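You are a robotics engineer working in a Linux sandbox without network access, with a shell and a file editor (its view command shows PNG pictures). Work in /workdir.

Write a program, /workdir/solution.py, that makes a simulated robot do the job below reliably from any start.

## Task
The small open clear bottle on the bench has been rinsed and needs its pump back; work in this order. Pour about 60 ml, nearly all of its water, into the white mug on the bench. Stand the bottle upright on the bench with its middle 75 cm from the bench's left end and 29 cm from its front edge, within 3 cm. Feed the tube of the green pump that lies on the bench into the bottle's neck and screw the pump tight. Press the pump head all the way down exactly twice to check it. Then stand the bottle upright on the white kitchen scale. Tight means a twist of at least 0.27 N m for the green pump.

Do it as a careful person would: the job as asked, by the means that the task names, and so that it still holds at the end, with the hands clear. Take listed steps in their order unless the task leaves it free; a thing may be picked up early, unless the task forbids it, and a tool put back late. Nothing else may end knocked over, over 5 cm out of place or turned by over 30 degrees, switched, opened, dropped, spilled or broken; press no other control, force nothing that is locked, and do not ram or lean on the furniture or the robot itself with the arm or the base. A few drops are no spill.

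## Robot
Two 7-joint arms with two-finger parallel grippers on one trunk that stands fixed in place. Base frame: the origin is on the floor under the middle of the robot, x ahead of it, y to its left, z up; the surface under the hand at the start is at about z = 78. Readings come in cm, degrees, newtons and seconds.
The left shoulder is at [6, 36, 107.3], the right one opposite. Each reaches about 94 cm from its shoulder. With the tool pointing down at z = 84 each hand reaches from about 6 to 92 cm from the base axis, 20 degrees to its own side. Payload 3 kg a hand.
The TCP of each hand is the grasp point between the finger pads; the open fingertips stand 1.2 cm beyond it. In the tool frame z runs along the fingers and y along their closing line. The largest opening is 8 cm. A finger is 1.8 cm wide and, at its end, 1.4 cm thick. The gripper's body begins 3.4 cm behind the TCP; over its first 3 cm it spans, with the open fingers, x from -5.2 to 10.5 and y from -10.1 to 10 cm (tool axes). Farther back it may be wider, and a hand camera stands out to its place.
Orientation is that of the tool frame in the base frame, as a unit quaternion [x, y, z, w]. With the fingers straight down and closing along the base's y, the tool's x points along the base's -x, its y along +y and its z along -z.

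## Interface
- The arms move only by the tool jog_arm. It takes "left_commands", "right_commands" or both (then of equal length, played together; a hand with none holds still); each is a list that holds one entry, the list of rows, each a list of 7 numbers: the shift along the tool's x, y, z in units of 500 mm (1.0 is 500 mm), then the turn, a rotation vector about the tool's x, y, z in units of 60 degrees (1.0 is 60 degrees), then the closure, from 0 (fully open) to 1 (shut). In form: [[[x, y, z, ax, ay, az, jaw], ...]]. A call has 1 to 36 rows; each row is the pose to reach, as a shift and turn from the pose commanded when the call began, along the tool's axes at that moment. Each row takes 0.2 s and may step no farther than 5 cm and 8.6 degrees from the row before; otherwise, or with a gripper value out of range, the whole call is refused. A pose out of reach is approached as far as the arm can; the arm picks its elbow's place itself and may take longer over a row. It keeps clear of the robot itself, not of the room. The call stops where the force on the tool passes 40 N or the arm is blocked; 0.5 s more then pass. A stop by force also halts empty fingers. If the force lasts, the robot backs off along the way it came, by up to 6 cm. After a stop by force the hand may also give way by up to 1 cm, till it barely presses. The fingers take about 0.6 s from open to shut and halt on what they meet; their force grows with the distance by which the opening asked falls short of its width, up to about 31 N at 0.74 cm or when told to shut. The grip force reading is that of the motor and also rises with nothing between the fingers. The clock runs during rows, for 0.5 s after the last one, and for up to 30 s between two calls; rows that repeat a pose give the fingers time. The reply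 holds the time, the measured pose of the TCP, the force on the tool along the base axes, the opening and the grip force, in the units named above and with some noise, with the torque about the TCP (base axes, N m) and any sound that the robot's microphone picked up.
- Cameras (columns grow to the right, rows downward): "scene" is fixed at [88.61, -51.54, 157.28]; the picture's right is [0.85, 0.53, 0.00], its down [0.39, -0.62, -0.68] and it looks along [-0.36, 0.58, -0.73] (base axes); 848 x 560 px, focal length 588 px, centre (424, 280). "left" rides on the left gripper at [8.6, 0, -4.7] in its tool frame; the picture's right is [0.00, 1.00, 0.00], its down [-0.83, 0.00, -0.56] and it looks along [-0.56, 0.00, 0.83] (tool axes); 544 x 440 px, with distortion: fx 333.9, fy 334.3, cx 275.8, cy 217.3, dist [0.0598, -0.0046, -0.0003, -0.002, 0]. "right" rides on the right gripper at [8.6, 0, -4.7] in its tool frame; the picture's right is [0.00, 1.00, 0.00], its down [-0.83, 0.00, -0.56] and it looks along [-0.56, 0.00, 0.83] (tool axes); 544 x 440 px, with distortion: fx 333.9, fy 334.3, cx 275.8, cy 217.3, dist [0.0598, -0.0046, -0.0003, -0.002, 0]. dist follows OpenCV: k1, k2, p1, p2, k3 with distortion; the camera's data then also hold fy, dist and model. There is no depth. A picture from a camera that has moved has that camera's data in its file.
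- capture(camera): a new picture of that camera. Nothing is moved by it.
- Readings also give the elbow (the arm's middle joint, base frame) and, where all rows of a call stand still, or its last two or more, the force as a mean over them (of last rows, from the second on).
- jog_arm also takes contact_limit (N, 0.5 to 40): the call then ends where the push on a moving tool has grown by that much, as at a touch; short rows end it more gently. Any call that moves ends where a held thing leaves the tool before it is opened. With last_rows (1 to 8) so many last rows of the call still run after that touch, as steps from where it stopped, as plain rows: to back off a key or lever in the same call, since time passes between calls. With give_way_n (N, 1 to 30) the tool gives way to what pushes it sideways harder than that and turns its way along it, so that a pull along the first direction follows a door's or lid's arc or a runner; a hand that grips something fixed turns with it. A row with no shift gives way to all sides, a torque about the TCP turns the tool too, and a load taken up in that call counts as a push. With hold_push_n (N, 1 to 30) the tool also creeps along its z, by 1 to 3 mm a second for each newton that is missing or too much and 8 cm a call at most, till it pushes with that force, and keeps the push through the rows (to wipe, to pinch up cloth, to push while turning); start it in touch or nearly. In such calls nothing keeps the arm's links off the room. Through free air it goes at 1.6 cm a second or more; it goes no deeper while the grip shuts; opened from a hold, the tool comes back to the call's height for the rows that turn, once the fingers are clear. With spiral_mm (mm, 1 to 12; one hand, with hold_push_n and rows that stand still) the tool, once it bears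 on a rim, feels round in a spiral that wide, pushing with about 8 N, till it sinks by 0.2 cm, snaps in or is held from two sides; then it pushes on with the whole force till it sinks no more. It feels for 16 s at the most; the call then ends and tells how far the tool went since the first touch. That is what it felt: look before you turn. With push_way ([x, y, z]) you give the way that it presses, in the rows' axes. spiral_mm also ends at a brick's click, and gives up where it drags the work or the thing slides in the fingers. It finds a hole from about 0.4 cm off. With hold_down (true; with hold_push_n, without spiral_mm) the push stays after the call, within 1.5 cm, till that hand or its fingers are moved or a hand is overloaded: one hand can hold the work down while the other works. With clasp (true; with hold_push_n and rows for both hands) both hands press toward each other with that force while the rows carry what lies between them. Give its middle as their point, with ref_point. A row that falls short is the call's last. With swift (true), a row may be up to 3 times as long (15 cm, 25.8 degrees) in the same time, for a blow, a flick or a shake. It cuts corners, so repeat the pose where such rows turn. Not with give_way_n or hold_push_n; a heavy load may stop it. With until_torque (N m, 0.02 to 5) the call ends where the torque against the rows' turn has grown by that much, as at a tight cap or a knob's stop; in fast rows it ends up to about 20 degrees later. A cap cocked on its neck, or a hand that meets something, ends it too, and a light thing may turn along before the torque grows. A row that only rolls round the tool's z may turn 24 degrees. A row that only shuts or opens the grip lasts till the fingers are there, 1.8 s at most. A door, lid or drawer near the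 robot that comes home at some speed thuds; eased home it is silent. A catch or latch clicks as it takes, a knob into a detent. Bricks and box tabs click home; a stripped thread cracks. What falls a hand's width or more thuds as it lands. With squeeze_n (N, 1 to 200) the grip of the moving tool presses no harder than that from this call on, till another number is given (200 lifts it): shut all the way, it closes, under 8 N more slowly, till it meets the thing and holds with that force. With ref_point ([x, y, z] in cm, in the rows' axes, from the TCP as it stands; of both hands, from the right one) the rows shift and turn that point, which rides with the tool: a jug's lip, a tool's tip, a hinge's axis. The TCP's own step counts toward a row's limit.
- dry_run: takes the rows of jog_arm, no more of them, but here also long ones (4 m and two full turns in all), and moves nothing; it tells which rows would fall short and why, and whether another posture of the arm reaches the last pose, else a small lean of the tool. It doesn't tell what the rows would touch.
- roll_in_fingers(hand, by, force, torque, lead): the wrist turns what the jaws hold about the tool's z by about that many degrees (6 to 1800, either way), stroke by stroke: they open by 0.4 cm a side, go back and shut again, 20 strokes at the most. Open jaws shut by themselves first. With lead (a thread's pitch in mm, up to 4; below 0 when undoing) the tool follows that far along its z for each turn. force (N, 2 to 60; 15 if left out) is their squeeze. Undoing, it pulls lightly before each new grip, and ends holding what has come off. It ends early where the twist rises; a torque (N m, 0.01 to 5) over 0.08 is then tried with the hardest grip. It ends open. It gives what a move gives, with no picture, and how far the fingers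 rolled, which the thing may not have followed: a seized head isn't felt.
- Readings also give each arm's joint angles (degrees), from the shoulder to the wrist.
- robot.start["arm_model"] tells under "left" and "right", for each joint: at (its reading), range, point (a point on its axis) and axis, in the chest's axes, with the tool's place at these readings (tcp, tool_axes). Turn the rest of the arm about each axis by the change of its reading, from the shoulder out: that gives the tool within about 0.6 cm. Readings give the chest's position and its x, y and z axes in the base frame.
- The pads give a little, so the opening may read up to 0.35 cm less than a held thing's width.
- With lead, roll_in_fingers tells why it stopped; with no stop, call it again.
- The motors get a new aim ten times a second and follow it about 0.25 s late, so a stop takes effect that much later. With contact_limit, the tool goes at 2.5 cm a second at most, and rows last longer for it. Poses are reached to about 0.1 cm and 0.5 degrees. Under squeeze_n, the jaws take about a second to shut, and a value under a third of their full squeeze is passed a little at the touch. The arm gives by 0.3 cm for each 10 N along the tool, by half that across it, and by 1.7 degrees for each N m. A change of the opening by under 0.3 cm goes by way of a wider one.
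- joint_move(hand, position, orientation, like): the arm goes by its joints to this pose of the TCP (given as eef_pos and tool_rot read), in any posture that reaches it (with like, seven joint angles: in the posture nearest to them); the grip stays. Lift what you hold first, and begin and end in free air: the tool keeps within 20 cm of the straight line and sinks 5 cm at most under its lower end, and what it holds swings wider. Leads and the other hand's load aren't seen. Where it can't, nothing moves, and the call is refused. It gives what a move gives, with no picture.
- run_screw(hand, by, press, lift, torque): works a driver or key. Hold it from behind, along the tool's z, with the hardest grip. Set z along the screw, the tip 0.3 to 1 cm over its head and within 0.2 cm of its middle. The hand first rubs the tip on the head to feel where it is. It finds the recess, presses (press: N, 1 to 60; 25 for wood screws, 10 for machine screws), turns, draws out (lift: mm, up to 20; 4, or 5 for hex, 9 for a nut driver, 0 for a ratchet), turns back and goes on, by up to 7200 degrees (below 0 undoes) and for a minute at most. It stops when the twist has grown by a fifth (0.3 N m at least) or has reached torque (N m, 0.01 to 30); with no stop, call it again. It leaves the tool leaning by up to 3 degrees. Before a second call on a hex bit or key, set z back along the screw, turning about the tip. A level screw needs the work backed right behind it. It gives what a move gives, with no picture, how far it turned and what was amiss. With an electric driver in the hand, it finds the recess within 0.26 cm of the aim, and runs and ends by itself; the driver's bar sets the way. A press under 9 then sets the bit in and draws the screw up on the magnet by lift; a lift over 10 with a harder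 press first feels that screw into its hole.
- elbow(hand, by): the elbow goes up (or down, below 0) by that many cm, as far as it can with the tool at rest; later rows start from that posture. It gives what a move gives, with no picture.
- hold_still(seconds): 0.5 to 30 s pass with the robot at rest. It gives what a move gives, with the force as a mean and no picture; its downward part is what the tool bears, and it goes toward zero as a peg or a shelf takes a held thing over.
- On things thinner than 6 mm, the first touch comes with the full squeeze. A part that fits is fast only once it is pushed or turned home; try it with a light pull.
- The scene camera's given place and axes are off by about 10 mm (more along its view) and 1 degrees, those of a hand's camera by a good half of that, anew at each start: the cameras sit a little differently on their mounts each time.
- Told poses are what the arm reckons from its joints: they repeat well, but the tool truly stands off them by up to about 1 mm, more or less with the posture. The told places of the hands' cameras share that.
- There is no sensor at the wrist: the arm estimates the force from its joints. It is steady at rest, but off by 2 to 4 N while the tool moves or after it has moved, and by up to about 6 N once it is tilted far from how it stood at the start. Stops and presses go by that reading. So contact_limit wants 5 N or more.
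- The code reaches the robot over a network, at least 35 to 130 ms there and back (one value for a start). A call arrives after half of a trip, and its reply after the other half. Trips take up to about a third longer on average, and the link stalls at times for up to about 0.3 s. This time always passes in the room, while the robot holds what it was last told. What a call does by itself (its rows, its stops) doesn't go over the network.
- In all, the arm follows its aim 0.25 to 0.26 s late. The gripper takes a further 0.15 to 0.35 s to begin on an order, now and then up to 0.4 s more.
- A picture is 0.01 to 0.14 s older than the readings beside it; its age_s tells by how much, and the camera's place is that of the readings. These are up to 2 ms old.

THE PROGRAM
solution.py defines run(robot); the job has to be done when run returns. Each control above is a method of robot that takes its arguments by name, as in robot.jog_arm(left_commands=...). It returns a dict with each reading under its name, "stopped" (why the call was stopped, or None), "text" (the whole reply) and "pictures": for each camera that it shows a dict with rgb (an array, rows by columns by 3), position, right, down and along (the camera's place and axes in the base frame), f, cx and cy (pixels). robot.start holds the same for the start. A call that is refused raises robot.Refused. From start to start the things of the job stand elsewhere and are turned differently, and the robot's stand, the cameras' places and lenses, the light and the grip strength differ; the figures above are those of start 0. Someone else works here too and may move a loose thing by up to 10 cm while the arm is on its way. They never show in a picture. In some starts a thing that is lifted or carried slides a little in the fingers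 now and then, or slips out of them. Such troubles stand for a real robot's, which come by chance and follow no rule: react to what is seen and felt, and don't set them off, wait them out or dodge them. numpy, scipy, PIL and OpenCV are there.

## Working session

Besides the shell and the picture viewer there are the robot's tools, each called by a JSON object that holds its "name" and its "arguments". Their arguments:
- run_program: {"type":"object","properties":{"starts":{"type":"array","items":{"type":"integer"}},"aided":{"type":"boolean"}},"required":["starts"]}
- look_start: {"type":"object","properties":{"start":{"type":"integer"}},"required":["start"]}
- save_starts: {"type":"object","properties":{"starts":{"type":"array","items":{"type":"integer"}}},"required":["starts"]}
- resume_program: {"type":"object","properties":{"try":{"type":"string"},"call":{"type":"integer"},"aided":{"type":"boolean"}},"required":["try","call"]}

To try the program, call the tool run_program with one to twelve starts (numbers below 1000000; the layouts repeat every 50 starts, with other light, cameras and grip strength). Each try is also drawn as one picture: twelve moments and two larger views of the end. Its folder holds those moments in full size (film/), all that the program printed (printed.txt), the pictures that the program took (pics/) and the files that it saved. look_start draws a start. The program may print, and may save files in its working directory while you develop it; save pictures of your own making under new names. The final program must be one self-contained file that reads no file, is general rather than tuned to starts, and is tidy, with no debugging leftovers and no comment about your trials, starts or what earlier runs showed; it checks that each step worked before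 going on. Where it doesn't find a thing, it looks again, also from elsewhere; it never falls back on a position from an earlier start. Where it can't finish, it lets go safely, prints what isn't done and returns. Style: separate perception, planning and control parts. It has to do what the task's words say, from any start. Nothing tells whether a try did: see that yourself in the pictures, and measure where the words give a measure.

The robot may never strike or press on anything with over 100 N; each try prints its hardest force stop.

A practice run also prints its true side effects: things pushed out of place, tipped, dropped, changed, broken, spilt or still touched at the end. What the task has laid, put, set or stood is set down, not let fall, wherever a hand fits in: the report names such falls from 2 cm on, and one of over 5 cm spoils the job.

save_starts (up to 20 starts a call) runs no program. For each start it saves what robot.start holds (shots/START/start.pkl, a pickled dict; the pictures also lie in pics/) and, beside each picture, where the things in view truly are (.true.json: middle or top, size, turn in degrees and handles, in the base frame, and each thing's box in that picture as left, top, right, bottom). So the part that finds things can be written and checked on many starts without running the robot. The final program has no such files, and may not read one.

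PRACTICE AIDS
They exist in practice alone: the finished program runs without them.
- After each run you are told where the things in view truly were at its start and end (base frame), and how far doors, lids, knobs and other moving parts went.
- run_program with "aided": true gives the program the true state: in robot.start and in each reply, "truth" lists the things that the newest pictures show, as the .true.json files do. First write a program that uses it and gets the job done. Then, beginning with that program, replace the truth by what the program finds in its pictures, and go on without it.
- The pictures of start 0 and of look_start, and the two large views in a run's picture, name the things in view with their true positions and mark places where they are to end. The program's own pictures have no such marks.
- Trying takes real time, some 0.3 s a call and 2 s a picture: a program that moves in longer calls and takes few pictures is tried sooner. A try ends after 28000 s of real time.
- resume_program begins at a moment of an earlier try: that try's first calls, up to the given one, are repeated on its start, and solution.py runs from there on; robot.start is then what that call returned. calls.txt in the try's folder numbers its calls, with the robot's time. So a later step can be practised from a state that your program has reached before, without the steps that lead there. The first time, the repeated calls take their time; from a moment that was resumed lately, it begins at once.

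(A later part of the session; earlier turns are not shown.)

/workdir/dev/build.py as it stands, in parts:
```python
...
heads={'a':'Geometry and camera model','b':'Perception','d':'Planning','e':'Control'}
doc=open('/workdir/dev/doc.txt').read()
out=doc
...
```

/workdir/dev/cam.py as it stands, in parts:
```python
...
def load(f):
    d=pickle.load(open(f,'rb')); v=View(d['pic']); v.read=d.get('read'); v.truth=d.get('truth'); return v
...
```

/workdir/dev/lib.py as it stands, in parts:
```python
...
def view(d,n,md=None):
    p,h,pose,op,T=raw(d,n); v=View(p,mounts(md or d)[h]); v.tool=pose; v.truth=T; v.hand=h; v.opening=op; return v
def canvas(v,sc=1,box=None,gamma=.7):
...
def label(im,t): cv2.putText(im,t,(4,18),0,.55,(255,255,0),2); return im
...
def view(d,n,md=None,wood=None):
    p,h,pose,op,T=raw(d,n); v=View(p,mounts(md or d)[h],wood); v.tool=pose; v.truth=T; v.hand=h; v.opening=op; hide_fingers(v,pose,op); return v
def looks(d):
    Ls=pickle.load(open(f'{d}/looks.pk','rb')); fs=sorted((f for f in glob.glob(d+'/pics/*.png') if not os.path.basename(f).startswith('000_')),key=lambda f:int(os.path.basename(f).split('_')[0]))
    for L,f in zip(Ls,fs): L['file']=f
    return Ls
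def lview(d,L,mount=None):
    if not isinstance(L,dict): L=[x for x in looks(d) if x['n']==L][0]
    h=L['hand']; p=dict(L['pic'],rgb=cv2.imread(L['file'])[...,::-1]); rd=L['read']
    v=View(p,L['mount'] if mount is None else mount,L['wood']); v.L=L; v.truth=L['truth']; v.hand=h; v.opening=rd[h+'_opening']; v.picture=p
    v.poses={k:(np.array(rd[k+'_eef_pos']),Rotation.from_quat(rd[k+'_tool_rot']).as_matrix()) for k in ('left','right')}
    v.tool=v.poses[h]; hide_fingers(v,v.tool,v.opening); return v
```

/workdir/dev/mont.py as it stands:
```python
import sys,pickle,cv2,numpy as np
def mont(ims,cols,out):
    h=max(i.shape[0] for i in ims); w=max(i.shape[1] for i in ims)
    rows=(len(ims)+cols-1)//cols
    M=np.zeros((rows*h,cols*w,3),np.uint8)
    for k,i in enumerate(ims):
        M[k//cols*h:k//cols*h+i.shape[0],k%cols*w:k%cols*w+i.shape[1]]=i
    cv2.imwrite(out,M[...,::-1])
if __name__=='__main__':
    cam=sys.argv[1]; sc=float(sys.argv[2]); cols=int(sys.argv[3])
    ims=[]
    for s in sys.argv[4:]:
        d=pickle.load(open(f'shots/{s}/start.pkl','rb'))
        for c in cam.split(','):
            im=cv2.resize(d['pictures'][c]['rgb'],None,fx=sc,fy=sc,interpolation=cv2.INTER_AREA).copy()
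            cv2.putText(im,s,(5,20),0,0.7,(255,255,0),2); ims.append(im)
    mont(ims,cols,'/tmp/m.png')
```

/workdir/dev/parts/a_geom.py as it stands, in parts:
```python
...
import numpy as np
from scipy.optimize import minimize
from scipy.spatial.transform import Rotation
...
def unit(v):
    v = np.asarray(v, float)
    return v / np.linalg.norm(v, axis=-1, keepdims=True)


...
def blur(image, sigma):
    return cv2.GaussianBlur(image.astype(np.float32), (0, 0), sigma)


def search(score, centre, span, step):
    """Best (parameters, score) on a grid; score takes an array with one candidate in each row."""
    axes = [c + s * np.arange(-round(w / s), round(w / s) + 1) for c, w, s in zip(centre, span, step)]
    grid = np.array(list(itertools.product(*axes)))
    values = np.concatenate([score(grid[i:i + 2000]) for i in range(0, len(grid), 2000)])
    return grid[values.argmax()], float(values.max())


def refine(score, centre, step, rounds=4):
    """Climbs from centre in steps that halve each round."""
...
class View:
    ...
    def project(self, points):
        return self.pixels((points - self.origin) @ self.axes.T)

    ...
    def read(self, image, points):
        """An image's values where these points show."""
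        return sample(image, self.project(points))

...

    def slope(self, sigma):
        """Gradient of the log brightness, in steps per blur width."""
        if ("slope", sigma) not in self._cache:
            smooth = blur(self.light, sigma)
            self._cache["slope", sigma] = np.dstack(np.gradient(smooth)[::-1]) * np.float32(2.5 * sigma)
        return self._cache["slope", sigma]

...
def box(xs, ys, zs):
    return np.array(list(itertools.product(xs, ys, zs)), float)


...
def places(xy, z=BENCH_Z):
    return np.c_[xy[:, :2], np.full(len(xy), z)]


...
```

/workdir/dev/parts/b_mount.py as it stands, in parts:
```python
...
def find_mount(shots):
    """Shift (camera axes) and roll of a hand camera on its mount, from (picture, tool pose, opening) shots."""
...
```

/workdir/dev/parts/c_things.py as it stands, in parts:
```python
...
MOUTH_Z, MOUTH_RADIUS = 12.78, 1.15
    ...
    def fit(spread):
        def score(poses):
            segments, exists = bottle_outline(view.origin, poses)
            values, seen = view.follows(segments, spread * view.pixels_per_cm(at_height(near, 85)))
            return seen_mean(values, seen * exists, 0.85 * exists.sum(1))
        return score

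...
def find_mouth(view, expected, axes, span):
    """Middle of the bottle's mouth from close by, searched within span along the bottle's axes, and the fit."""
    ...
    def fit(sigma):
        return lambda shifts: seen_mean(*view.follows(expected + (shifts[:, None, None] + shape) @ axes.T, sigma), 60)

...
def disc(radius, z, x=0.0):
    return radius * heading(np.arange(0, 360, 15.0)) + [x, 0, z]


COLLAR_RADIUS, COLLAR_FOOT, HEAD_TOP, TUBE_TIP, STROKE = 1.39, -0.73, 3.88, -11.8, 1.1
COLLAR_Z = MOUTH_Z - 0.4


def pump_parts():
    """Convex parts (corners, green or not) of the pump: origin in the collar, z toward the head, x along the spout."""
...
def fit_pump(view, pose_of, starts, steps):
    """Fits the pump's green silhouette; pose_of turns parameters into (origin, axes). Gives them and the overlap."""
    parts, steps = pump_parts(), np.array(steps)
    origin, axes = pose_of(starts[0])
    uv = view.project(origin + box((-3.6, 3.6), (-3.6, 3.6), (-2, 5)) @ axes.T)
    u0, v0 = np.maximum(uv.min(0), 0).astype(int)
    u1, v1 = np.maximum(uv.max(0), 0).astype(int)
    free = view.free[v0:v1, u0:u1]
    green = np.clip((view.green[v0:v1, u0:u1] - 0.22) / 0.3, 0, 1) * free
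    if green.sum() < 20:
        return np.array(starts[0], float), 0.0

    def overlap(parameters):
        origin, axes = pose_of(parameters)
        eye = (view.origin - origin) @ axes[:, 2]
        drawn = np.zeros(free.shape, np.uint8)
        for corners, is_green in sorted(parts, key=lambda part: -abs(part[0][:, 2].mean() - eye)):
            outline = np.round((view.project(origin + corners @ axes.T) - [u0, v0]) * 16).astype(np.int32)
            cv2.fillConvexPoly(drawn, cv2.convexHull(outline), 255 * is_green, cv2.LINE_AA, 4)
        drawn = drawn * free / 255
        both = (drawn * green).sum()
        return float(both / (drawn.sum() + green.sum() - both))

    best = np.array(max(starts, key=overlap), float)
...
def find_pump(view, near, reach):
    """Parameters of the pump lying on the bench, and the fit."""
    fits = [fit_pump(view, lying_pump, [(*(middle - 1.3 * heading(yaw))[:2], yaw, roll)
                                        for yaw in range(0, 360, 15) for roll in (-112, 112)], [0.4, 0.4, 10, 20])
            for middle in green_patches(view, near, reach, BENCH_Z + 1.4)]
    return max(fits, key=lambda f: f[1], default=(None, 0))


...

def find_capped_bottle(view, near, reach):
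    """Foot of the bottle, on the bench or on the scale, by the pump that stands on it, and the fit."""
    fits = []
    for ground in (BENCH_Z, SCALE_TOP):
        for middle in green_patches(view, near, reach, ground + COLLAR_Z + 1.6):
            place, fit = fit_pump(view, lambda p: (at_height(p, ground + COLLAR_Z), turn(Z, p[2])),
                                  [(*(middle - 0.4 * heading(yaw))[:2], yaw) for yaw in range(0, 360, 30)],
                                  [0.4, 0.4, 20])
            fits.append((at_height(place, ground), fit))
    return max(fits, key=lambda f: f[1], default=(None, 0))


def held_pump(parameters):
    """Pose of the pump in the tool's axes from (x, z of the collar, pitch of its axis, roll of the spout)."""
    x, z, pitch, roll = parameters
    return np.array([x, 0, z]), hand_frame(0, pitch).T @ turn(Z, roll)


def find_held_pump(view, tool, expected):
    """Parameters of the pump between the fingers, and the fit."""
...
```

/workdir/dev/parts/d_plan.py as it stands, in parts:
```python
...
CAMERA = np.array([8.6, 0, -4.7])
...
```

```bash
cd /workdir && python - <<'E'
import re
p='dev/parts/c_things.py'; s=open(p).read()
s=s.replace('''    if green.sum() < 20:
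        return np.array(starts[0], float), 0.0
''','''    if green.sum() < 20:
        return np.array(starts[0], float), 0.0
    tinted = view.green[v0:v1, u0:u1] > 0.15
    highlights = binary_fill_holes(tinted) & (green < 1) & (view.light[v0:v1, u0:u1] > np.median(view.light[v0:v1, u0:u1][green > 0]))
    free, green = free * ~highlights, green * ~highlights
''')
s=s.replace('''def find_capped_bottle(''','''def find_tube(view, before, expected):
    """Tip of the pump's upright tube from close by, by the two dark lines it adds to the view before, and the fit."""
    ahead = unit((expected - view.origin) * (1, 1, 0))
    axes = np.column_stack([ahead, np.cross(Z, ahead), Z])
    edges = box((0,), (-TUBE_RADIUS, TUBE_RADIUS), np.linspace(0.25, 1.2, 24))
    change = view.light - before.light
    dark = cv2.GaussianBlur(change, (0, 0), 2.5, sigmaY=2) - cv2.GaussianBlur(change, (0, 0), 0.8, sigmaY=2)

    def score(shifts):
        points = expected + (places(shifts, 0)[:, None] + edges) @ axes.T
        return np.tanh(view.read(dark, points) / 0.03).reshape(len(shifts), 2, -1).mean(2).min(1)

    shift, _ = search(score, [0, 0], [1.4, 1.6], [0.08, 0.012])
    shift, quality = refine(score, shift, [0.04, 0.004], 2)
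    return expected + axes[:, :2] @ shift, quality


def find_capped_bottle(''')
s=s.replace("COLLAR_Z = MOUTH_Z - 0.4\n","COLLAR_Z, TUBE_RADIUS = MOUTH_Z - 0.4, 0.2\n")
open(p,'w').write(s)
p='dev/doc.txt'; s=open(p).read()
s=s.replace("from scipy.optimize","from scipy.ndimage import binary_fill_holes\nfrom scipy.optimize"); open(p,'w').write(s)
E
head -12 dev/parts/a_geom.py; ls runs/005_start0; cat dev/e4.py
```

```text
import itertools
from collections import namedtuple

import cv2
import numpy as np
from scipy.optimize import minimize
from scipy.spatial.transform import Rotation

X, Y, Z = np.eye(3)
BENCH_Z = 78.0


c0.pkl
c1.pkl
c2.pkl
c3.pkl
c4.pkl
c5.pkl
calls.txt
d0.pkl
d1.pkl
d2.pkl
d3.pkl
d4.pkl
d5.pkl
d6.pkl
d7.pkl
d8.pkl
film
film.png
mounts.pk
pics
printed.txt
solution.py
def tr(b,*ns):
    for n in ns:
        t=b.truth.get(n,{}); print('  TRUE',n,{k:v for k,v in t.items() if k not in('name','size','box','moves','shut_open')})
def snd(r):
    return [l for l in r['text'].split('\n') if not l.startswith(('left','right','t:','chest'))]
def run(robot):
    b=Bot(robot); T=b.truth; h='right'; L='left'; b.jaw={h:1,L:1}; PP=14
    bot=np.array([61.1,-4.9,78])
    b.move(h,bot+[0,0,25.2],side_frame(70,PP)); b.cap(L,'e0')
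    b.move(h,bot+[0,0,24.2]); b.cap(L,'e1')
    b.move(h,bot+[0,0,20],step=1,contact_limit=6); b.cap(L,'e2')
    b.move(h,bot+[0,0,16],side_frame(125,PP),step=1); b.cap(L,'e3'); tr(b,'green pump')
    r=b.move(h,bot+[0,0,11.5],side_frame(125,PP),step=.2,contact_limit=6); b.cap(L,'e4'); b.cap(h,'e5'); tr(b,'green pump','clear bottle'); print(snd(r))
    for k in range(9):
        z=b.pose(h)[0][2]
        for yaw in (100,75,50):
            p,R=b.pose(h); a=R.T@Z
            rows=[[0,0,0,*(-a*5*i/60),1] for i in range(1,6)]
            rows=[[*(-a*.02*i/5/50),*r[3:]] for i,r in enumerate(rows,1)]
            r=b.jog(h,rows)
            print(k,yaw,r['right_eef_pos'],'F',r['right_contact_force'],'T',r['right_ft_torque'],'LT',r['left_ft_torque'],r['right_opening'],snd(r))
        b.cap(L,f'k{k}'); tr(b,'green pump','clear bottle')
        p=b.pose(h)[0]
        b.grip(h,.5)
        b.move(h,np.r_[bot[:2],p[2]-.02],side_frame(125,PP),turn=8)
        b.grip(h,1)
        if k>=5: break
```

```bash
cd /workdir && sed -i 's/^from scipy.optimize/from scipy.ndimage import binary_fill_holes\nfrom scipy.optimize/' dev/parts/a_geom.py && cat > /tmp/a.py <<'E'
exec(open('/workdir/dev/lib.py').read())
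d='runs/010_start50'
Ls=[L for L in looks(d) if any(f[0]=='find_held_pump' for f in L.get('found',[]))]
for L in Ls[:8]:
    v=lview(d,L); a=find_held_pump(v,v.tool,np.array([0,.25,14,0])); v.free[:]=1; b=find_held_pump(v,v.tool,np.array([0,.25,14,0]))
    print(L['n'],a[0],round(a[1],2),b[0],round(b[1],2))
d5='runs/005_start0'; d6='runs/006_start0'
for n in ['d4','d5','d6','d7','d8']:
    v=view(d5,n); print(n,v.hand,v.tool[0],v.truth['green pump']['centre'])
E
python /tmp/a.py
```

```text
65 [ -0.01   0.32  15.84 294.99] 0.93 [  0.03   0.26  15.41 295.62] 0.92
86 [  0.05   0.08  14.34 293.99] 0.96 [  0.06   0.08  14.37 294.26] 0.95
89 [  0.04   0.09  14.59 295.06] 0.91 [  0.06   0.07  14.31 295.23] 0.9
92 [  0.02   0.08  14.76 294.92] 0.92 [  0.03   0.06  14.3  294.91] 0.91
95 [ -0.03   0.1   14.65 294.73] 0.92 [  0.01   0.08  14.5  294.87] 0.9
100 [ -0.04   0.08  14.23 294.66] 0.91 [ -0.01   0.06  13.98 294.69] 0.88
106 [  0.05   0.08  14.52 294.64] 0.93 [  0.05   0.07  14.34 294.72] 0.92
109 [  0.04   0.06  14.34 294.36] 0.94 [  0.07   0.04  14.43 294.9 ] 0.92
d4 left [56.16  3.66 84.15] [61.1, -4.8, 98.6]
d5 left [61.02 -4.55 84.14] [61.1, -4.8, 98.6]
d6 left [61.03 -4.55 84.16] [61.1, -4.8, 98.6]
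d7 right [ 61.04  -4.88 103.9 ] [61.1, -4.8, 98.6]
d8 right [ 89.4  -49.18 147.85] [61.1, -4.8, 98.6]
```

```bash
cd /workdir && python - <<'E'
p='dev/parts/c_things.py'; s=open(p).read()
a=s.index("    free = view.free[v0:v1, u0:u1]\n"); b=s.index("    def overlap(parameters):")
s=s[:a]+'''    green, highlights = (image[v0:v1, u0:u1] for image in view.green_cover())
    free = view.free[v0:v1, u0:u1] * ~highlights
    green = green * free
    if green.sum() < 20:
        return np.array(starts[0], float), 0.0

'''+s[b:]
open(p,'w').write(s)
p='dev/parts/a_geom.py'; s=open(p).read()
s=s.replace('''    def slope(self, sigma):''','''    def green_cover(self):
        """The share of each pixel that green plastic covers, and where highlights on it hide its colour."""
        if "cover" not in self._cache:
            smooth = blur(self.rgb, 0.7)
            excess = np.maximum(smooth[..., 1] - np.maximum(smooth[..., 0], smooth[..., 2]), 0)
            edge = np.clip(2.5 * excess / (cv2.dilate(excess, np.ones((5, 5))) + 1e-3) - 0.75, 0, 1)
            cover = np.minimum(np.clip((self.green - 0.22) / 0.3, 0, 1), edge)
            tinted = binary_fill_holes(self.green > 0.15)
            bright = self.light > np.median(self.light[tinted]) if tinted.any() else tinted
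            self._cache["cover"] = cover, binary_erosion(tinted, iterations=3) & bright & (cover < 1)
        return self._cache["cover"]

    def slope(self, sigma):''').replace("import binary_fill_holes","import binary_erosion, binary_fill_holes")
open(p,'w').write(s)
E
cat > /tmp/a.py <<'E'
exec(open('/workdir/dev/lib.py').read())
d='runs/010_start50'
Ls=[L for L in looks(d) if any(f[0]=='find_held_pump' for f in L.get('found',[]))]
for L in Ls[:8]:
    v=lview(d,L); a=find_held_pump(v,v.tool,np.array([0,.25,14,0])); v.free[:]=1; b=find_held_pump(v,v.tool,np.array([0,.25,14,0]))
    print(L['n'],a[0],round(a[1],2),b[0],round(b[1],2))
d5='runs/005_start0'; d6='runs/006_start0'
b=view(d5,'d6'); m=find_mouth(b,np.array([61.1,-4.9,90.78]),np.eye(3),[.6,.6,.6]); print('mouth',m)
for n,z in (('e0',91.4),):
    v=view(d6,n,d5); t=time.time(); r=find_tube(v,b,np.array([61.1,-4.9,z])); print(r,time.time()-t,v.truth['green pump'])
for d in ('runs/010_start50','runs/010_start51'):
  for L in looks(d):
    for f in L.get('found',[]):
        if f[0]=='find_pump':
            v=lview(d,L); r=find_pump(v,*f[1]); print(d[-2:],L['n'],v.tool[0],f[2][0],round(f[2][1],2),r[0],round(r[1],2),np.array(L['truth']['green pump']['centre'])[:2]-[5.37,0])
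E
python /tmp/a.py
```

```text
65 [ -0.02   0.33  15.89 295.09] 0.92 [  0.     0.29  15.19 295.25] 0.91
86 [  0.01   0.09  14.14 293.96] 0.94 [  0.02   0.09  14.2  294.31] 0.93
89 [  0.     0.1   14.37 294.98] 0.9 [  0.02   0.08  14.09 295.23] 0.88
92 [ -0.03   0.1   14.65 294.93] 0.91 [ -0.01   0.08  14.33 295.03] 0.89
95 [ -0.05   0.12  14.7  294.86] 0.91 [ -0.02   0.09  14.37 294.92] 0.89
100 [ -0.07   0.1   14.21 294.76] 0.89 [ -0.04   0.09  14.31 295.1 ] 0.87
106 [  0.01   0.09  14.21 294.63] 0.92 [  0.02   0.08  14.27 294.75] 0.91
109 [  0.02   0.07  14.31 294.53] 0.92 [  0.01   0.07  14.18 294.61] 0.91
mouth (array([61.22, -4.92, 90.77]), 0.4146123210121)
(array([61.39, -4.8 , 91.4 ]), 0.6976836323738098) 0.03311038017272949 {'name': 'green pump', 'centre': [61.2, -4.8, 97.9], 'size': [2.9, 2.8, 12.9], 'yaw': 75.0, 'tilt': 1, 'foot_top_z': [91.4, 104.3]}
50 7 [ 62.7    8.87 121.  ] [ 53.98 -20.17 181.36 119.29] 0.88 [ 53.96 -20.2  181.66 123.6 ] 0.83 [ 54.13 -20.  ]
50 54 [ 52.9  -20.13 102.46] [ 54.07 -20.13 181.03 111.51] 0.89 [ 54.07 -20.12 180.2  115.23] 0.85 [ 54.13 -20.  ]
50 57 [ 51.14 -20.25  92.68] [ 54.14 -20.15 180.1  113.8 ] 0.91 [ 54.13 -20.15 179.63 114.95] 0.9 [ 54.13 -20.  ]
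50 60 [ 54.14 -20.2   83.63] [ 54.24 -20.13 180.53 112.54] 0.93 [ 51.23 -19.63   4.97  68.6 ] 0.58 [ 54.13 -20.  ]
50 177 [ 53.21 -20.22 102.45] [ 54.11 -20.32 180.26 112.07] 0.89 [ 54.1  -20.3  179.59 116.54] 0.85 [ 54.13 -20.2 ]
50 180 [ 51.17 -20.37  92.65] [ 54.12 -20.29 180.14 113.42] 0.91 [ 54.12 -20.29 179.51 114.34] 0.91 [ 54.13 -20.2 ]
50 183 [ 54.12 -20.29  83.62] [ 54.25 -20.3  180.32 113.03] 0.93 [ 51.27 -19.8    5.36  67.82] 0.58 [ 54.13 -20.2 ]
50 293 [ 53.24 -20.45 102.31] [ 54.14 -20.39 180.85 111.2 ] 0.89 [ 54.13 -20.37 180.3  114.6 ] 0.85 [ 54.13 -20.2 ]
50 296 [ 51.14 -20.52  92.72] [ 54.19 -20.37 180.64 113.08] 0.91 [ 54.19 -20.36 179.99 114.37] 0.91 [ 54.13 -20.2 ]
50 299 [ 54.17 -20.3   83.59] [ 54.28 -20.37 180.74 112.85] 0.93 [ 51.28 -19.9    5.7   69.18] 0.59 [ 54.13 -20.2 ]
50 417 [ 53.34 -20.4  102.56] [ 54.11 -20.46 181.56 110.54] 0.89 [ 54.11 -20.45 180.64 114.67] 0.85 [ 54.13 -20.3 ]
50 420 [ 51.14 -20.51  92.7 ] [ 54.17 -20.46 180.8  112.96] 0.91 [ 54.17 -20.45 180.44 113.26] 0.91 [ 54.13 -20.3 ]
50 423 [ 54.06 -20.54  83.54] [ 54.29 -20.45 181.14 112.4 ] 0.93 [ 51.29 -19.99   5.95  69.27] 0.59 [ 54.13 -20.3 ]
50 541 [ 53.24 -20.57 102.4 ] [ 54.53 -19.57 185.8  112.01] 0.88 [ 54.53 -19.56 184.85 115.37] 0.84 [ 54.53 -18.8 ]
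50 544 [ 51.62 -19.8   92.64] [ 54.79 -19.14 186.95 115.07] 0.91 [ 54.8  -19.13 186.61 116.12] 0.91 [ 54.63 -18.3 ]
50 547 [ 54.66 -19.18  83.67] [ 55.05 -18.82 188.8  113.28] 0.91 [ 55.07 -18.82 188.25 114.62] 0.93 [ 54.73 -17.9 ]
51 7 [ 62.55  18.58 120.96] [ 54.12 -10.13 181.04 130.37] 0.87 [ 54.11 -10.18 179.72  98.6 ] 0.85 [ 54.13 -10.  ]
51 54 [ 53.06 -10.22 102.59] [ 54.15  -9.87 180.92 112.57] 0.88 [ 54.15  -9.86 179.65 116.54] 0.85 [ 54.13 -10.  ]
51 57 [51.15 -9.85 92.61] [ 54.17  -9.97 181.01 113.64] 0.9 [ 54.17  -9.96 180.45 114.33] 0.89 [ 54.13 -10.  ]
51 60 [54.19 -9.95 83.63] [51.18 -9.55  6.02 61.28] 0.57 [51.23 -9.55  4.55 64.53] 0.59 [ 54.13 -10.  ]
51 65 [ 53.16 -10.26 102.32] [ 54.16  -9.89 180.94 109.67] 0.89 [ 54.16  -9.86 180.06 114.72] 0.85 [ 54.13 -10.  ]
51 68 [51.1  -9.94 92.56] [ 54.17  -9.97 180.81 113.34] 0.89 [ 54.18  -9.98 180.11 115.58] 0.89 [ 54.13 -10.  ]
51 71 [54.17 -9.98 83.67] [51.16 -9.58  5.91 60.7 ] 0.57 [51.21 -9.58  4.56 63.41] 0.59 [ 54.13 -10.  ]
51 76 [ 53.2   -9.96 102.44] [ 54.17  -9.88 180.94 111.34] 0.89 [ 54.17  -9.87 179.98 114.93] 0.85 [ 54.13 -10.  ]
51 79 [ 51.15 -10.03  92.66] [ 54.15  -9.99 180.84 113.24] 0.89 [ 54.15  -9.98 180.35 113.27] 0.89 [ 54.13 -10.  ]
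51 82 [ 54.08 -10.    83.68] [51.13 -9.53  6.09 61.36] 0.56 [51.19 -9.54  4.41 64.84] 0.59 [ 54.13 -10.  ]
51 87 [ 53.04 -10.24 102.6 ] [ 54.15  -9.91 181.06 110.07] 0.89 [ 54.14  -9.91 180.05 114.33] 0.85 [ 54.13 -10.  ]
51 90 [51.14 -9.85 92.5 ] [ 54.16  -9.98 181.15 110.89] 0.89 [ 54.18  -9.98 180.34 115.07] 0.89 [ 54.13 -10.  ]
51 93 [ 54.16 -10.01  83.63] [51.17 -9.56  6.05 62.08] 0.57 [51.24 -9.58  4.4  67.83] 0.59 [ 54.13 -10.  ]
51 98 [ 52.94 -10.1  102.21] [ 54.18  -9.89 181.05 111.61] 0.88 [ 54.18  -9.88 180.05 114.31] 0.85 [ 54.13 -10.  ]
51 101 [51.17 -9.92 92.68] [ 54.18  -9.97 181.13 113.04] 0.89 [ 54.18  -9.98 180.13 115.25] 0.89 [ 54.13 -10.  ]
51 104 [54.21 -9.94 83.67] [51.14 -9.53  5.61 61.51] 0.56 [51.23 -9.56  4.23 65.98] 0.58 [ 54.13 -10.  ]
```

```bash
cd /workdir && cat > /tmp/a.py <<'E'
exec(open('/workdir/dev/lib.py').read())
d='runs/010_start50'
ims=[]
for n in (65,86,95):
    v=lview(d,n); print(n,v.tool[1].T@(v.origin-v.tool[0]),v.L['mount'],(v.axes@v.tool[1]).round(3).tolist())
    a=find_held_pump(v,v.tool,np.array([0,.25,14,0]))[0]
    im,draw=canvas(v,2,(200,240,544,440),.6)
    for par,col in ((a,(255,0,0)),(np.array([0,.25,14,a[3]]),(0,0,255))):
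        o,ax=held_pump(par); o=v.tool[0]+v.tool[1]@o; ax=v.tool[1]@ax
        for c,g in pump_parts():
            uv=(v.project(o+c@ax.T)-[200,240]+.5)*2-.5
            cv2.polylines(im,[cv2.convexHull(np.round(uv).astype(np.int32))],True,col,1)
    ims.append(label(im,str(n)))
    c,h=v.green_cover(); v.rgb=np.dstack([c*255,c*255,h*255.]); ims.append(canvas(v,2,(200,240,544,440),1)[0])
mont(ims,2,'/tmp/m.png')
E
python /tmp/a.py
```

```text
65 [ 8.33 -0.45 -4.28] [-0.4  -0.01  0.47 -0.07] [[0.001, 1.0, 0.004], [-0.827, 0.003, -0.562], [-0.562, -0.002, 0.827]]
86 [ 8.29 -0.39 -4.35] [-0.4  -0.01  0.47 -0.07] [[0.001, 1.0, -0.0], [-0.826, 0.001, -0.563], [-0.563, 0.001, 0.826]]
95 [ 8.27 -0.4  -4.38] [-0.4  -0.01  0.47 -0.07] [[-0.001, 1.0, 0.002], [-0.827, 0.001, -0.563], [-0.563, -0.002, 0.827]]
```

View /tmp/m.png

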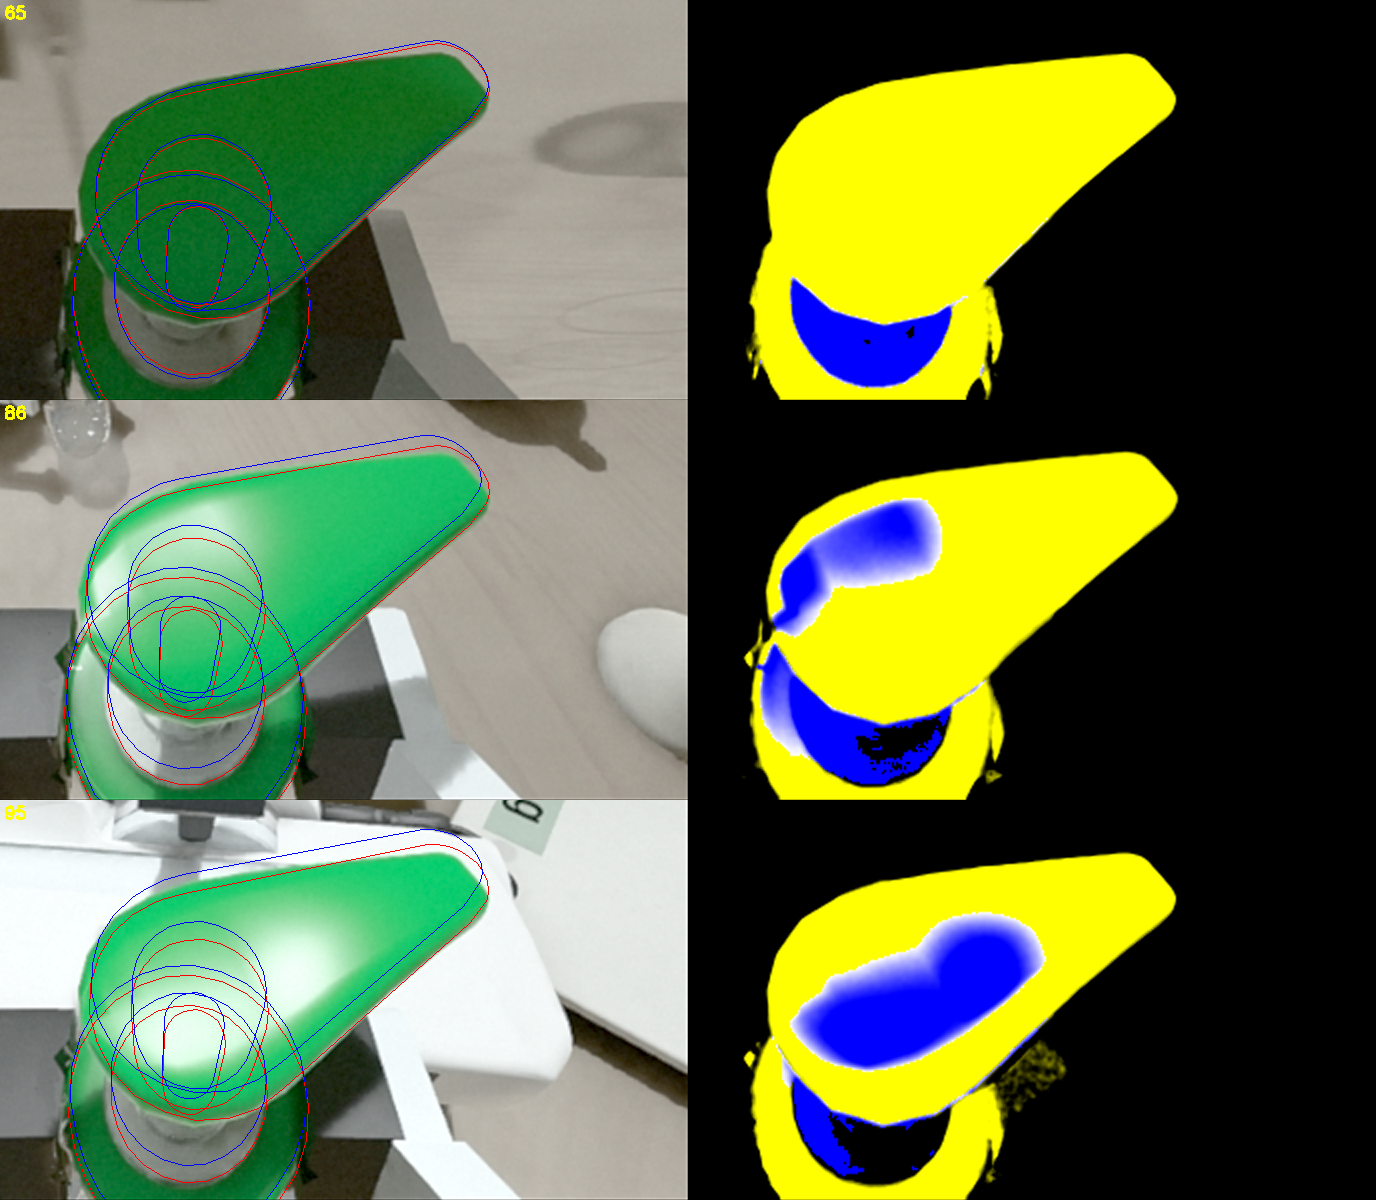

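```bash
cd /workdir && cat > /tmp/a.py <<'E'
exec(open('/workdir/dev/lib.py').read())
np.set_printoptions(precision=3)
d='runs/010_start50'
for L in looks(d)[:34]:
    h=L['hand']; rd=L['read']; p=L['pic']; R=Rotation.from_quat(rd[h+'_tool_rot']).as_matrix()
    A=np.array([p['right'],p['down'],p['along']])
    print(L['n'],h,R.T@(np.array(p['position'])-rd[h+'_eef_pos']),(A@R)[[0,0,1],[0,2,2]],np.array(p['position']),rd[h+'_eef_pos'],rd[h+'_tool_rot'],p.get('age_s'))
print(p)
E
python /tmp/a.py
```

```text
4 left [ 8.636  0.076 -4.612] [-0.002  0.001 -0.562] [ 44.78  45.04 129.95] [49.69, 44.95, 121.48] [0.0, 0.962, -0.001, -0.274] 0.11
7 left [ 8.632  0.059 -4.626] [-0.001 -0.    -0.563] [ 55.73   8.87 127.88] [62.7, 8.87, 121.0] [-0.003, 0.99, 0.001, -0.143] 0.12
12 right [ 8.59   0.02  -4.669] [ 0.    -0.001 -0.563] [ 54.89   6.82 108.02] [52.14, 10.43, 99.36] [0.86, -0.418, 0.263, 0.124] 0.13
16 right [ 8.529  0.045 -4.688] [ 0.001 -0.001 -0.564] [42.93 10.59 95.15] [46.27, 9.62, 86.06] [0.746, -0.109, 0.65, 0.096] 0.117
19 right [ 8.538  0.026 -4.695] [ 0.001 -0.    -0.563] [51.95  7.96 93.54] [55.29, 6.97, 84.44] [0.746, -0.109, 0.65, 0.096] 0.122
23 right [ 8.522  0.004 -4.705] [ 0.002 -0.001 -0.562] [51.63  8.24 93.62] [54.88, 7.23, 84.5] [0.749, -0.113, 0.646, 0.098] 0.128
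26 right [ 8.5    0.04  -4.682] [ 0.001  0.    -0.563] [ 51.59   8.18 105.16] [54.84, 7.19, 96.07] [0.748, -0.113, 0.646, 0.099] 0.126
30 right [ 8.528 -0.002 -4.695] [ 0.001 -0.002 -0.563] [ 75.27 -10.23 108.05] [75.59, -13.7, 98.96] [0.825, 0.006, 0.528, 0.204] 0.115
33 right [ 8.555 -0.003 -4.715] [ 0.    -0.001 -0.562] [ 83.4   -7.58 101.92] [82.12, -13.92, 94.6] [0.846, 0.2, 0.406, 0.282] 0.112
39 right [ 8.532  0.025 -4.718] [-0.001 -0.001 -0.562] [ 75.59 -10.33 108.05] [75.91, -13.84, 98.96] [0.824, 0.005, 0.527, 0.208] 0.12
43 right [ 8.546  0.019 -4.691] [ 0.001 -0.002 -0.563] [57.23 -3.32 95.7 ] [60.25, -4.98, 86.58] [0.732, -0.185, 0.635, 0.163] 0.119
46 right [ 8.524  0.028 -4.693] [ 0.002  0.    -0.562] [57.26 -3.27 93.64] [60.29, -4.91, 84.54] [0.732, -0.187, 0.635, 0.163] 0.141
50 right [ 8.586  0.004 -4.686] [-0.001 -0.002 -0.56 ] [ 60.62  -4.98 107.99] [58.62, -0.96, 99.3] [0.813, -0.503, 0.249, 0.154] 0.117
54 right [ 8.548 -0.03  -4.728] [-0.002  0.    -0.562] [ 46.03 -20.37 109.4 ] [52.9, -20.13, 102.46] [-0.015, 0.99, -0.002, -0.142] 0.131
57 right [ 8.57  -0.03  -4.694] [-0.001  0.002 -0.561] [ 41.69 -20.44  95.16] [51.14, -20.25, 92.68] [-0.008, 0.993, 0.002, 0.122] 0.132
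60 right [ 8.57  -0.041 -4.706] [ 0.     0.    -0.561] [ 44.68 -20.19  86.1 ] [54.14, -20.2, 83.63] [0.002, 0.992, -0.002, 0.123] 0.11
65 right [ 8.583 -0.044 -4.677] [ 0.     0.003 -0.562] [ 44.71 -20.19  86.13] [54.17, -20.11, 83.67] [-0.002, 0.993, 0.0, 0.122] 0.129
70 left [ 8.485  0.117 -4.671] [-0.001  0.001 -0.562] [ 60.46  -5.16 107.92] [60.97, -0.79, 99.29] [-0.644, 0.707, -0.197, -0.218] 0.107
74 left [ 8.536  0.065 -4.821] [ 0.001 -0.001 -0.563] [53.4   7.09 94.23] [55.87, 3.0, 85.67] [0.615, -0.353, 0.612, 0.351] 0.116
77 left [ 8.497  0.048 -4.836] [ 0.001 -0.    -0.561] [57.7  -0.27 92.71] [60.21, -4.46, 84.24] [0.611, -0.352, 0.615, 0.353] 0.128
80 left [ 8.497  0.04  -4.831] [ 0.001 -0.    -0.562] [57.7  -0.27 92.7 ] [60.2, -4.46, 84.23] [0.611, -0.352, 0.615, 0.353] 0.136
82 left [ 8.497  0.04  -4.831] [ 0.001 -0.    -0.561] [57.7  -0.27 92.7 ] [60.2, -4.46, 84.23] [0.611, -0.352, 0.615, 0.353] 0.121
84 left [ 8.497  0.04  -4.831] [ 0.001 -0.    -0.562] [57.7  -0.27 92.7 ] [60.2, -4.46, 84.23] [0.611, -0.352, 0.615, 0.353] 0.119
86 right [ 8.541  0.016 -4.743] [-0.    -0.001 -0.563] [ 56.82 -30.62 113.43] [57.64, -28.2, 104.0] [0.648, 0.448, 0.505, -0.354] 0.124
89 right [ 8.526 -0.021 -4.747] [-0.     0.001 -0.563] [ 61.92  -6.94 113.35] [60.49, -4.92, 103.91] [0.364, 0.702, 0.281, -0.545] 0.122
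92 right [ 8.487 -0.009 -4.762] [-0.001  0.    -0.562] [ 61.9   -6.83 112.63] [60.51, -4.82, 103.21] [0.363, 0.704, 0.281, -0.542] 0.142
95 right [ 8.518  0.001 -4.771] [-0.002  0.002 -0.563] [ 61.85  -6.94 104.2 ] [60.46, -4.92, 94.75] [0.363, 0.704, 0.282, -0.542] 0.137
98 left [ 8.493  0.07  -4.82 ] [ 0.001  0.001 -0.562] [57.69 -0.23 92.69] [60.22, -4.42, 84.24] [0.61, -0.352, 0.616, 0.354] 0.126
100 right [ 8.525 -0.024 -4.784] [-0.002  0.    -0.563] [ 61.99  -6.99 101.5 ] [60.54, -4.95, 92.05] [0.361, 0.703, 0.279, -0.545] 0.132
104 left [ 8.486  0.061 -4.817] [ 0.    -0.    -0.562] [57.68 -0.19 92.68] [60.2, -4.39, 84.24] [0.61, -0.351, 0.616, 0.354] 0.114
106 right [ 8.514  0.013 -4.746] [-0.002  0.    -0.563] [ 61.94  -6.93 113.9 ] [60.48, -4.94, 104.47] [0.361, 0.703, 0.279, -0.545] 0.126
109 right [ 8.519  0.01  -4.763] [-0.001 -0.001 -0.563] [ 61.94  -6.83 113.41] [60.49, -4.82, 103.97] [0.364, 0.702, 0.281, -0.544] 0.136
112 right [ 8.536  0.001 -4.757] [-0.001  0.    -0.563] [ 61.94  -6.83 112.62] [60.51, -4.84, 103.16] [0.361, 0.704, 0.279, -0.544] 0.113
115 right [ 8.526  0.005 -4.766] [-0.     0.002 -0.562] [ 61.92  -6.76 104.17] [60.49, -4.84, 94.7] [0.367, 0.703, 0.278, -0.541] 0.141
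{'position': array([ 61.92,  -6.76, 104.17]), 'right': array([ 0.817,  0.577, -0.007]), 'down': array([ 0.433, -0.621, -0.653]), 'along': array([-0.381,  0.531, -0.757]), 'f': 333.9, 'cx': 275.8, 'cy': 217.3, 'fy': 334.3, 'dist': array([ 0.06 , -0.005, -0.   , -0.002,  0.   ]), 'model': 'radial', 'age_s': 0.141}
```

```bash
cd /workdir && python - <<'E'
p='dev/parts/a_geom.py'; s=open(p).read()
a=s.index("    def green_cover(self):"); b=s.index("    def slope(self, sigma):")
s=s[:a]+s[b:]
s=s.replace("import binary_erosion, binary_fill_holes","import binary_fill_holes")
open(p,'w').write(s)
p='dev/parts/c_things.py'; s=open(p).read()
a=s.index("    green, highlights = (image"); b=s.index("    def overlap(parameters):")
s=s[:a]+'''    green = np.clip((view.green[v0:v1, u0:u1] - 0.22) / 0.3, 0, 1)
    if green.sum() < 20:
        return np.array(starts[0], float), 0.0
    enclosed = binary_fill_holes(view.green[v0:v1, u0:u1] > 0.15) & (green < 1)
    free = view.free[v0:v1, u0:u1] * ~cv2.morphologyEx(enclosed.astype(np.uint8), cv2.MORPH_OPEN, np.ones((7, 7))).astype(bool)
    green = green * free

'''+s[b:]
open(p,'w').write(s)
E
cat > /tmp/a.py <<'E'
exec(open('/workdir/dev/lib.py').read())
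np.set_printoptions(precision=2)
for s in range(0,30,3):
    st=pickle.load(open(f'shots/{s}/start.pkl','rb'))
    print(s,*[Rotation.from_quat(st[h+'_tool_rot']).as_matrix().T@(np.array(st['pictures'][h]['position'])-st[h+'_eef_pos']) for h in ('left','right')])
for d in ('runs/010_start50','runs/010_start51'):
  shots={'left':[],'right':[]}; M={}
  for L in looks(d)[:45]:
    h=L['hand']; rd=L['read']; R=Rotation.from_quat(rd[h+'_tool_rot']).as_matrix(); tcp=np.array(rd[h+'_eef_pos'])
    L['pic']['position']=tcp+R@CAMERA
    v=lview(d,L,M.get(h))
    if len(shots[h])<4 and v.opening>7.5:
        shots[h].append((v.picture,v.tool,v.opening)); M[h],q=find_mount(shots[h]); print('mount',h,M[h],round(q,2)); v=lview(d,L,M[h])
    for f in L.get('found',[]):
        if f[0]=='find_mouth' and L['truth']['clear bottle']['tilt']<2:
            r=find_mouth(v,*f[1]); print(L['n'],h,'mouth',f[2][0]-L['truth']['clear bottle']['centre'],r[0]-L['truth']['clear bottle']['centre'],round(r[1],2))
        if f[0]=='find_held_pump': r=find_held_pump(v,v.tool,np.array([0,.25,14,0])); print(L['n'],'held',r[0],round(r[1],2))
E
python /tmp/a.py
```

```text
0 [ 8.47 -0.08 -4.64] [ 8.59  0.04 -4.69]
3 [ 8.65  0.05 -4.66] [ 8.6  -0.03 -4.72]
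6 [ 8.54  0.08 -4.67] [ 8.57 -0.02 -4.71]
9 [ 8.51  0.04 -4.66] [ 8.62 -0.01 -4.69]
12 [ 8.47 -0.03 -4.72] [ 8.59  0.02 -4.67]
15 [ 8.47 -0.02 -4.66] [ 8.58  0.01 -4.69]
18 [ 8.47 -0.04 -4.67] [ 8.62  0.06 -4.69]
21 [ 8.47 -0.08 -4.65] [ 8.59  0.04 -4.7 ]
24 [ 8.54  0.07 -4.67] [ 8.59 -0.01 -4.73]
27 [ 8.48 -0.04 -4.63] [ 8.61  0.03 -4.68]
mount left [-0.12 -0.25  1.4   0.07] 0.43
mount left [-0.15 -0.25  1.4   0.  ] 0.39
mount right [-0.39 -0.01  0.52 -0.07] 0.47
mount right [-0.38 -0.01  0.52  0.07] 0.45
mount right [-0.37 -0.01  0.52  0.17] 0.38
19 right mouth [-0.01  0.02  6.34] [ 0.03 -0.    6.33] 0.51
23 right mouth [ 0.01 -0.01  6.36] [ 0.05 -0.06  6.36] 0.48
26 right mouth [-0.02  0.01  6.4 ] [0.01 0.02 6.43] 0.48
43 right mouth [-0.03 -0.06  6.29] [-0.   -0.09  6.27] 0.46
46 right mouth [-0.01  0.08  6.39] [0.02 0.06 6.39] 0.47
mount right [-0.38  0.    0.52  0.07] 0.4
65 held [  0.02   0.25  15.31 294.54] 0.95
mount left [-0.15 -0.24  1.42  0.  ] 0.38
mount left [-0.16 -0.25  1.4   0.  ] 0.36
77 left mouth [-0.12  0.18  6.25] [-0.03 -0.01  6.4 ] 0.43
80 left mouth [-0.14  0.27  6.25] [-0.07  0.08  6.4 ] 0.44
82 left mouth [-0.14  0.27  6.25] [-0.07  0.08  6.4 ] 0.44
84 left mouth [-0.14  0.27  6.25] [-0.07  0.08  6.4 ] 0.44
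86 held [  0.07   0.22  15.11 293.85] 0.95
89 held [  0.08   0.23  15.5  294.42] 0.94
92 held [  0.1    0.23  15.54 294.37] 0.94
95 held [  0.04   0.25  15.34 294.41] 0.93
100 held [  0.02   0.23  14.94 294.17] 0.93
104 left mouth [-0.16  0.23  6.23] [-0.07  0.07  6.4 ] 0.55
106 held [  0.07   0.24  15.47 294.38] 0.93
109 held [  0.09   0.22  15.31 294.23] 0.94
112 held [  0.1    0.23  15.43 294.33] 0.94
115 held [  0.03   0.24  15.16 294.26] 0.93
120 held [  0.02   0.22  14.79 294.03] 0.93
124 left mouth [-0.12  0.17  6.23] [-0.01  0.01  6.4 ] 0.55
126 held [  0.09   0.23  15.39 294.07] 0.94
129 held [  0.1    0.23  15.43 294.31] 0.93
132 held [  0.1    0.23  15.38 294.34] 0.94
135 held [  0.04   0.22  14.84 294.06] 0.94
140 held [  0.03   0.22  14.81 293.99] 0.93
144 left mouth [-0.15  0.25  6.26] [-0.06  0.05  6.38] 0.55
146 held [  0.11   0.23  15.57 294.4 ] 0.93
mount left [-0.19  0.73 -0.17  0.25] 0.66
mount left [-0.19  0.73 -0.16  0.17] 0.63
mount left [-0.19  0.72 -0.15  0.17] 0.58
mount left [-0.2   0.72 -0.17  0.1 ] 0.56
18 left mouth [ 0.08 -0.03  6.39] [ 0.06 -0.04  6.38] 0.7
22 left mouth [0.06 0.02 6.42] [ 0.01 -0.02  6.4 ] 0.71
25 left mouth [0.13 0.03 6.3 ] [ 0.1  -0.    6.31] 0.62
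42 left mouth [0.15 0.06 6.33] [0.14 0.05 6.3 ] 0.54
45 left mouth [ 0.13 -0.    6.34] [ 0.09 -0.05  6.33] 0.54
mount right [ 0.25 -0.46  0.06 -0.42] 0.45
mount right [ 0.26 -0.47  0.05 -0.4 ] 0.45
mount right [ 0.26 -0.46  0.06 -0.4 ] 0.45
mount right [ 0.26 -0.46  0.06 -0.42] 0.44
```

```bash
cd /workdir && cat > /tmp/a.py <<'E'
exec(open('/workdir/dev/lib.py').read())
np.set_printoptions(precision=2)
V=[]
d='runs/010_start50'; M=np.array([-0.38,0,.52,.07])
for L in looks(d):
    if L['n'] in (65,86,89,95,188,304):
        h=L['hand']; rd=L['read']; R=Rotation.from_quat(rd[h+'_tool_rot']).as_matrix(); L['pic']['position']=np.array(rd[h+'_eef_pos'])+R@CAMERA
        if h=='right': V.append(lview(d,L,M))
d5='runs/005_start0'
for n in 'c0 c1 c2 c3 c4 c5 d0 d1 d2 d3 d7'.split():
    try: v=view(d5,n)
    except Exception as e: continue
    if v.hand=='right' and v.opening<3: V.append(v); print('use',n,v.tool[0],v.truth['green pump'])
P0=np.array([0.8,3.25,0.95,3.52,0.77,3.88,0.38,3.27,3.6,2.6,0.0])
def parts(P):
    return [(np.vstack([disc(COLLAR_RADIUS, COLLAR_FOOT), disc(COLLAR_RADIUS, 0.62), disc(1.27, 0.73)]), True),
            (np.vstack([disc(0.89, 0.73), disc(0.89, 0.92)]), False),
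            (np.vstack([disc(0.3, 0.92), disc(0.3, 2.36)]), False),
            (np.vstack([disc(0.6, 2.36), disc(0.6, 3.3)]), True),
            (np.vstack([disc(P[0], 3.25), disc(P[2], 3.52), disc(P[4], HEAD_TOP),
                        disc(P[6], 3.27, P[9]), disc(P[6], 3.6, P[9])]), True)]
for r0,r1,r2,rs,ls in [(.8,.95,.77,.38,2.6),(.8,1.02,.77,.38,2.5),(.85,1.02,.82,.36,2.5),(.85,1.05,.85,.34,2.5),(.9,1.05,.8,.34,2.55),(.85,1.0,.85,.34,2.55),(.8,1.0,.9,.34,2.5)]:
    P=P0.copy(); P[[0,2,4,6,9]]=r0,r1,r2,rs,ls
    pump_parts=lambda:parts(P)
    R=np.array([np.r_[find_held_pump(v,v.tool,np.array([0,.25,14,0]))] for v in V])
    print((r0,r1,r2,rs,ls),R[:,0],R[:,1],R[:,2].round(1),R[:,4].mean().round(3))
E
python /tmp/a.py
```

```text
use c3 [ 54.08 -20.02  79.61] {'name': 'green pump', 'centre': [59.5, -20.1, 79.5], 'size': [2.9, 2.8, 12.9], 'yaw': -90.0, 'tilt': 90, 'foot_top_z': [77.9, 81.0]}
use c4 [ 54.05 -19.99  91.51] {'name': 'green pump', 'centre': [59.4, -20.0, 91.4], 'size': [2.9, 2.8, 12.9], 'yaw': -82.0, 'tilt': 91, 'foot_top_z': [89.8, 93.0]}
use c5 [ 57.99 -22.05 102.97] {'name': 'green pump', 'centre': [58.1, -22.0, 97.7], 'size': [2.9, 2.8, 12.9], 'yaw': 75.0, 'tilt': 1, 'foot_top_z': [91.2, 104.1]}
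use d3 [ 89.42 -49.19 147.85] {'name': 'green pump', 'centre': [61.1, -4.7, 98.6], 'size': [2.9, 2.8, 12.9], 'yaw': 75.0, 'tilt': 0, 'foot_top_z': [92.2, 105.1]}
use d7 [ 61.04  -4.88 103.9 ] {'name': 'green pump', 'centre': [61.1, -4.8, 98.6], 'size': [2.9, 2.8, 12.9], 'yaw': 75.0, 'tilt': 0, 'foot_top_z': [92.2, 105.1]}
(0.8, 0.95, 0.77, 0.38, 2.6) [ 0.03  0.06  0.09  0.02 -0.05 -0.03  0.08 -0.03  0.04 -5.12  0.05] [ 0.27  0.2   0.22  0.25  0.18  0.24  0.27  0.31  0.28 10.44  0.31] [15.6 14.8 15.4 15.2 14.8 15.1 16.5 15.8 16.1 13.5 16.9] 0.861
(0.8, 1.02, 0.77, 0.38, 2.5) [-0.03  0.04  0.01 -0.05 -0.09 -0.05  0.1  -0.03  0.08 -1.24  0.05] [0.27 0.24 0.24 0.25 0.18 0.25 0.27 0.32 0.27 3.64 0.31] [ 14.7  15.5  14.9  14.1  14.   14.8  16.7  15.9  16.3 -19.1  16.8] 0.872
(0.85, 1.02, 0.82, 0.36, 2.5) [-0.02  0.06  0.02 -0.02 -0.06 -0.01  0.1   0.02  0.11 -2.44  0.1 ] [0.26 0.23 0.24 0.24 0.15 0.23 0.26 0.29 0.24 5.38 0.27] [ 14.6  15.5  14.9  14.3  13.9  14.9  16.7  16.5  17.1 -10.5  17.7] 0.871
(0.85, 1.05, 0.85, 0.34, 2.5) [0.05 0.1  0.08 0.04 0.01 0.04 0.21 0.07 0.2  0.33 0.18] [0.26 0.21 0.23 0.23 0.16 0.23 0.21 0.26 0.2  1.26 0.23] [ 16.4  16.2  16.4  15.6  15.9  16.5  18.6  17.5  18.3 -33.3  18.9] 0.865
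(0.9, 1.05, 0.8, 0.34, 2.55) [-0.01  0.04  0.01  0.01 -0.07 -0.02  0.13 -0.01  0.12 -4.54  0.1 ] [ 0.27  0.24  0.27  0.28  0.19  0.27  0.24  0.31  0.24 12.49  0.29] [15.3 16.2 16.1 16.3 15.2 16.6 17.  15.7 16.9 51.9 17.7] 0.867
(0.85, 1.0, 0.85, 0.34, 2.55) [-0.01  0.06  0.02 -0.02 -0.06 -0.04  0.16  0.03  0.13 -4.46  0.11] [ 0.28  0.22  0.24  0.24  0.17  0.25  0.24  0.28  0.23 13.14  0.27] [15.2 15.3 15.2 14.5 14.6 15.  18.1 17.2 17.6 51.6 18.1] 0.875
(0.8, 1.0, 0.9, 0.34, 2.5) [ 0.06  0.11  0.09  0.05  0.02  0.04  0.22  0.1   0.21 -2.98  0.22] [0.24 0.2  0.21 0.23 0.16 0.24 0.2  0.25 0.18 6.23 0.2 ] [16.4 16.6 16.6 16.2 16.3 16.8 19.4 18.5 19.2 -4.8 20. ] 0.871
```

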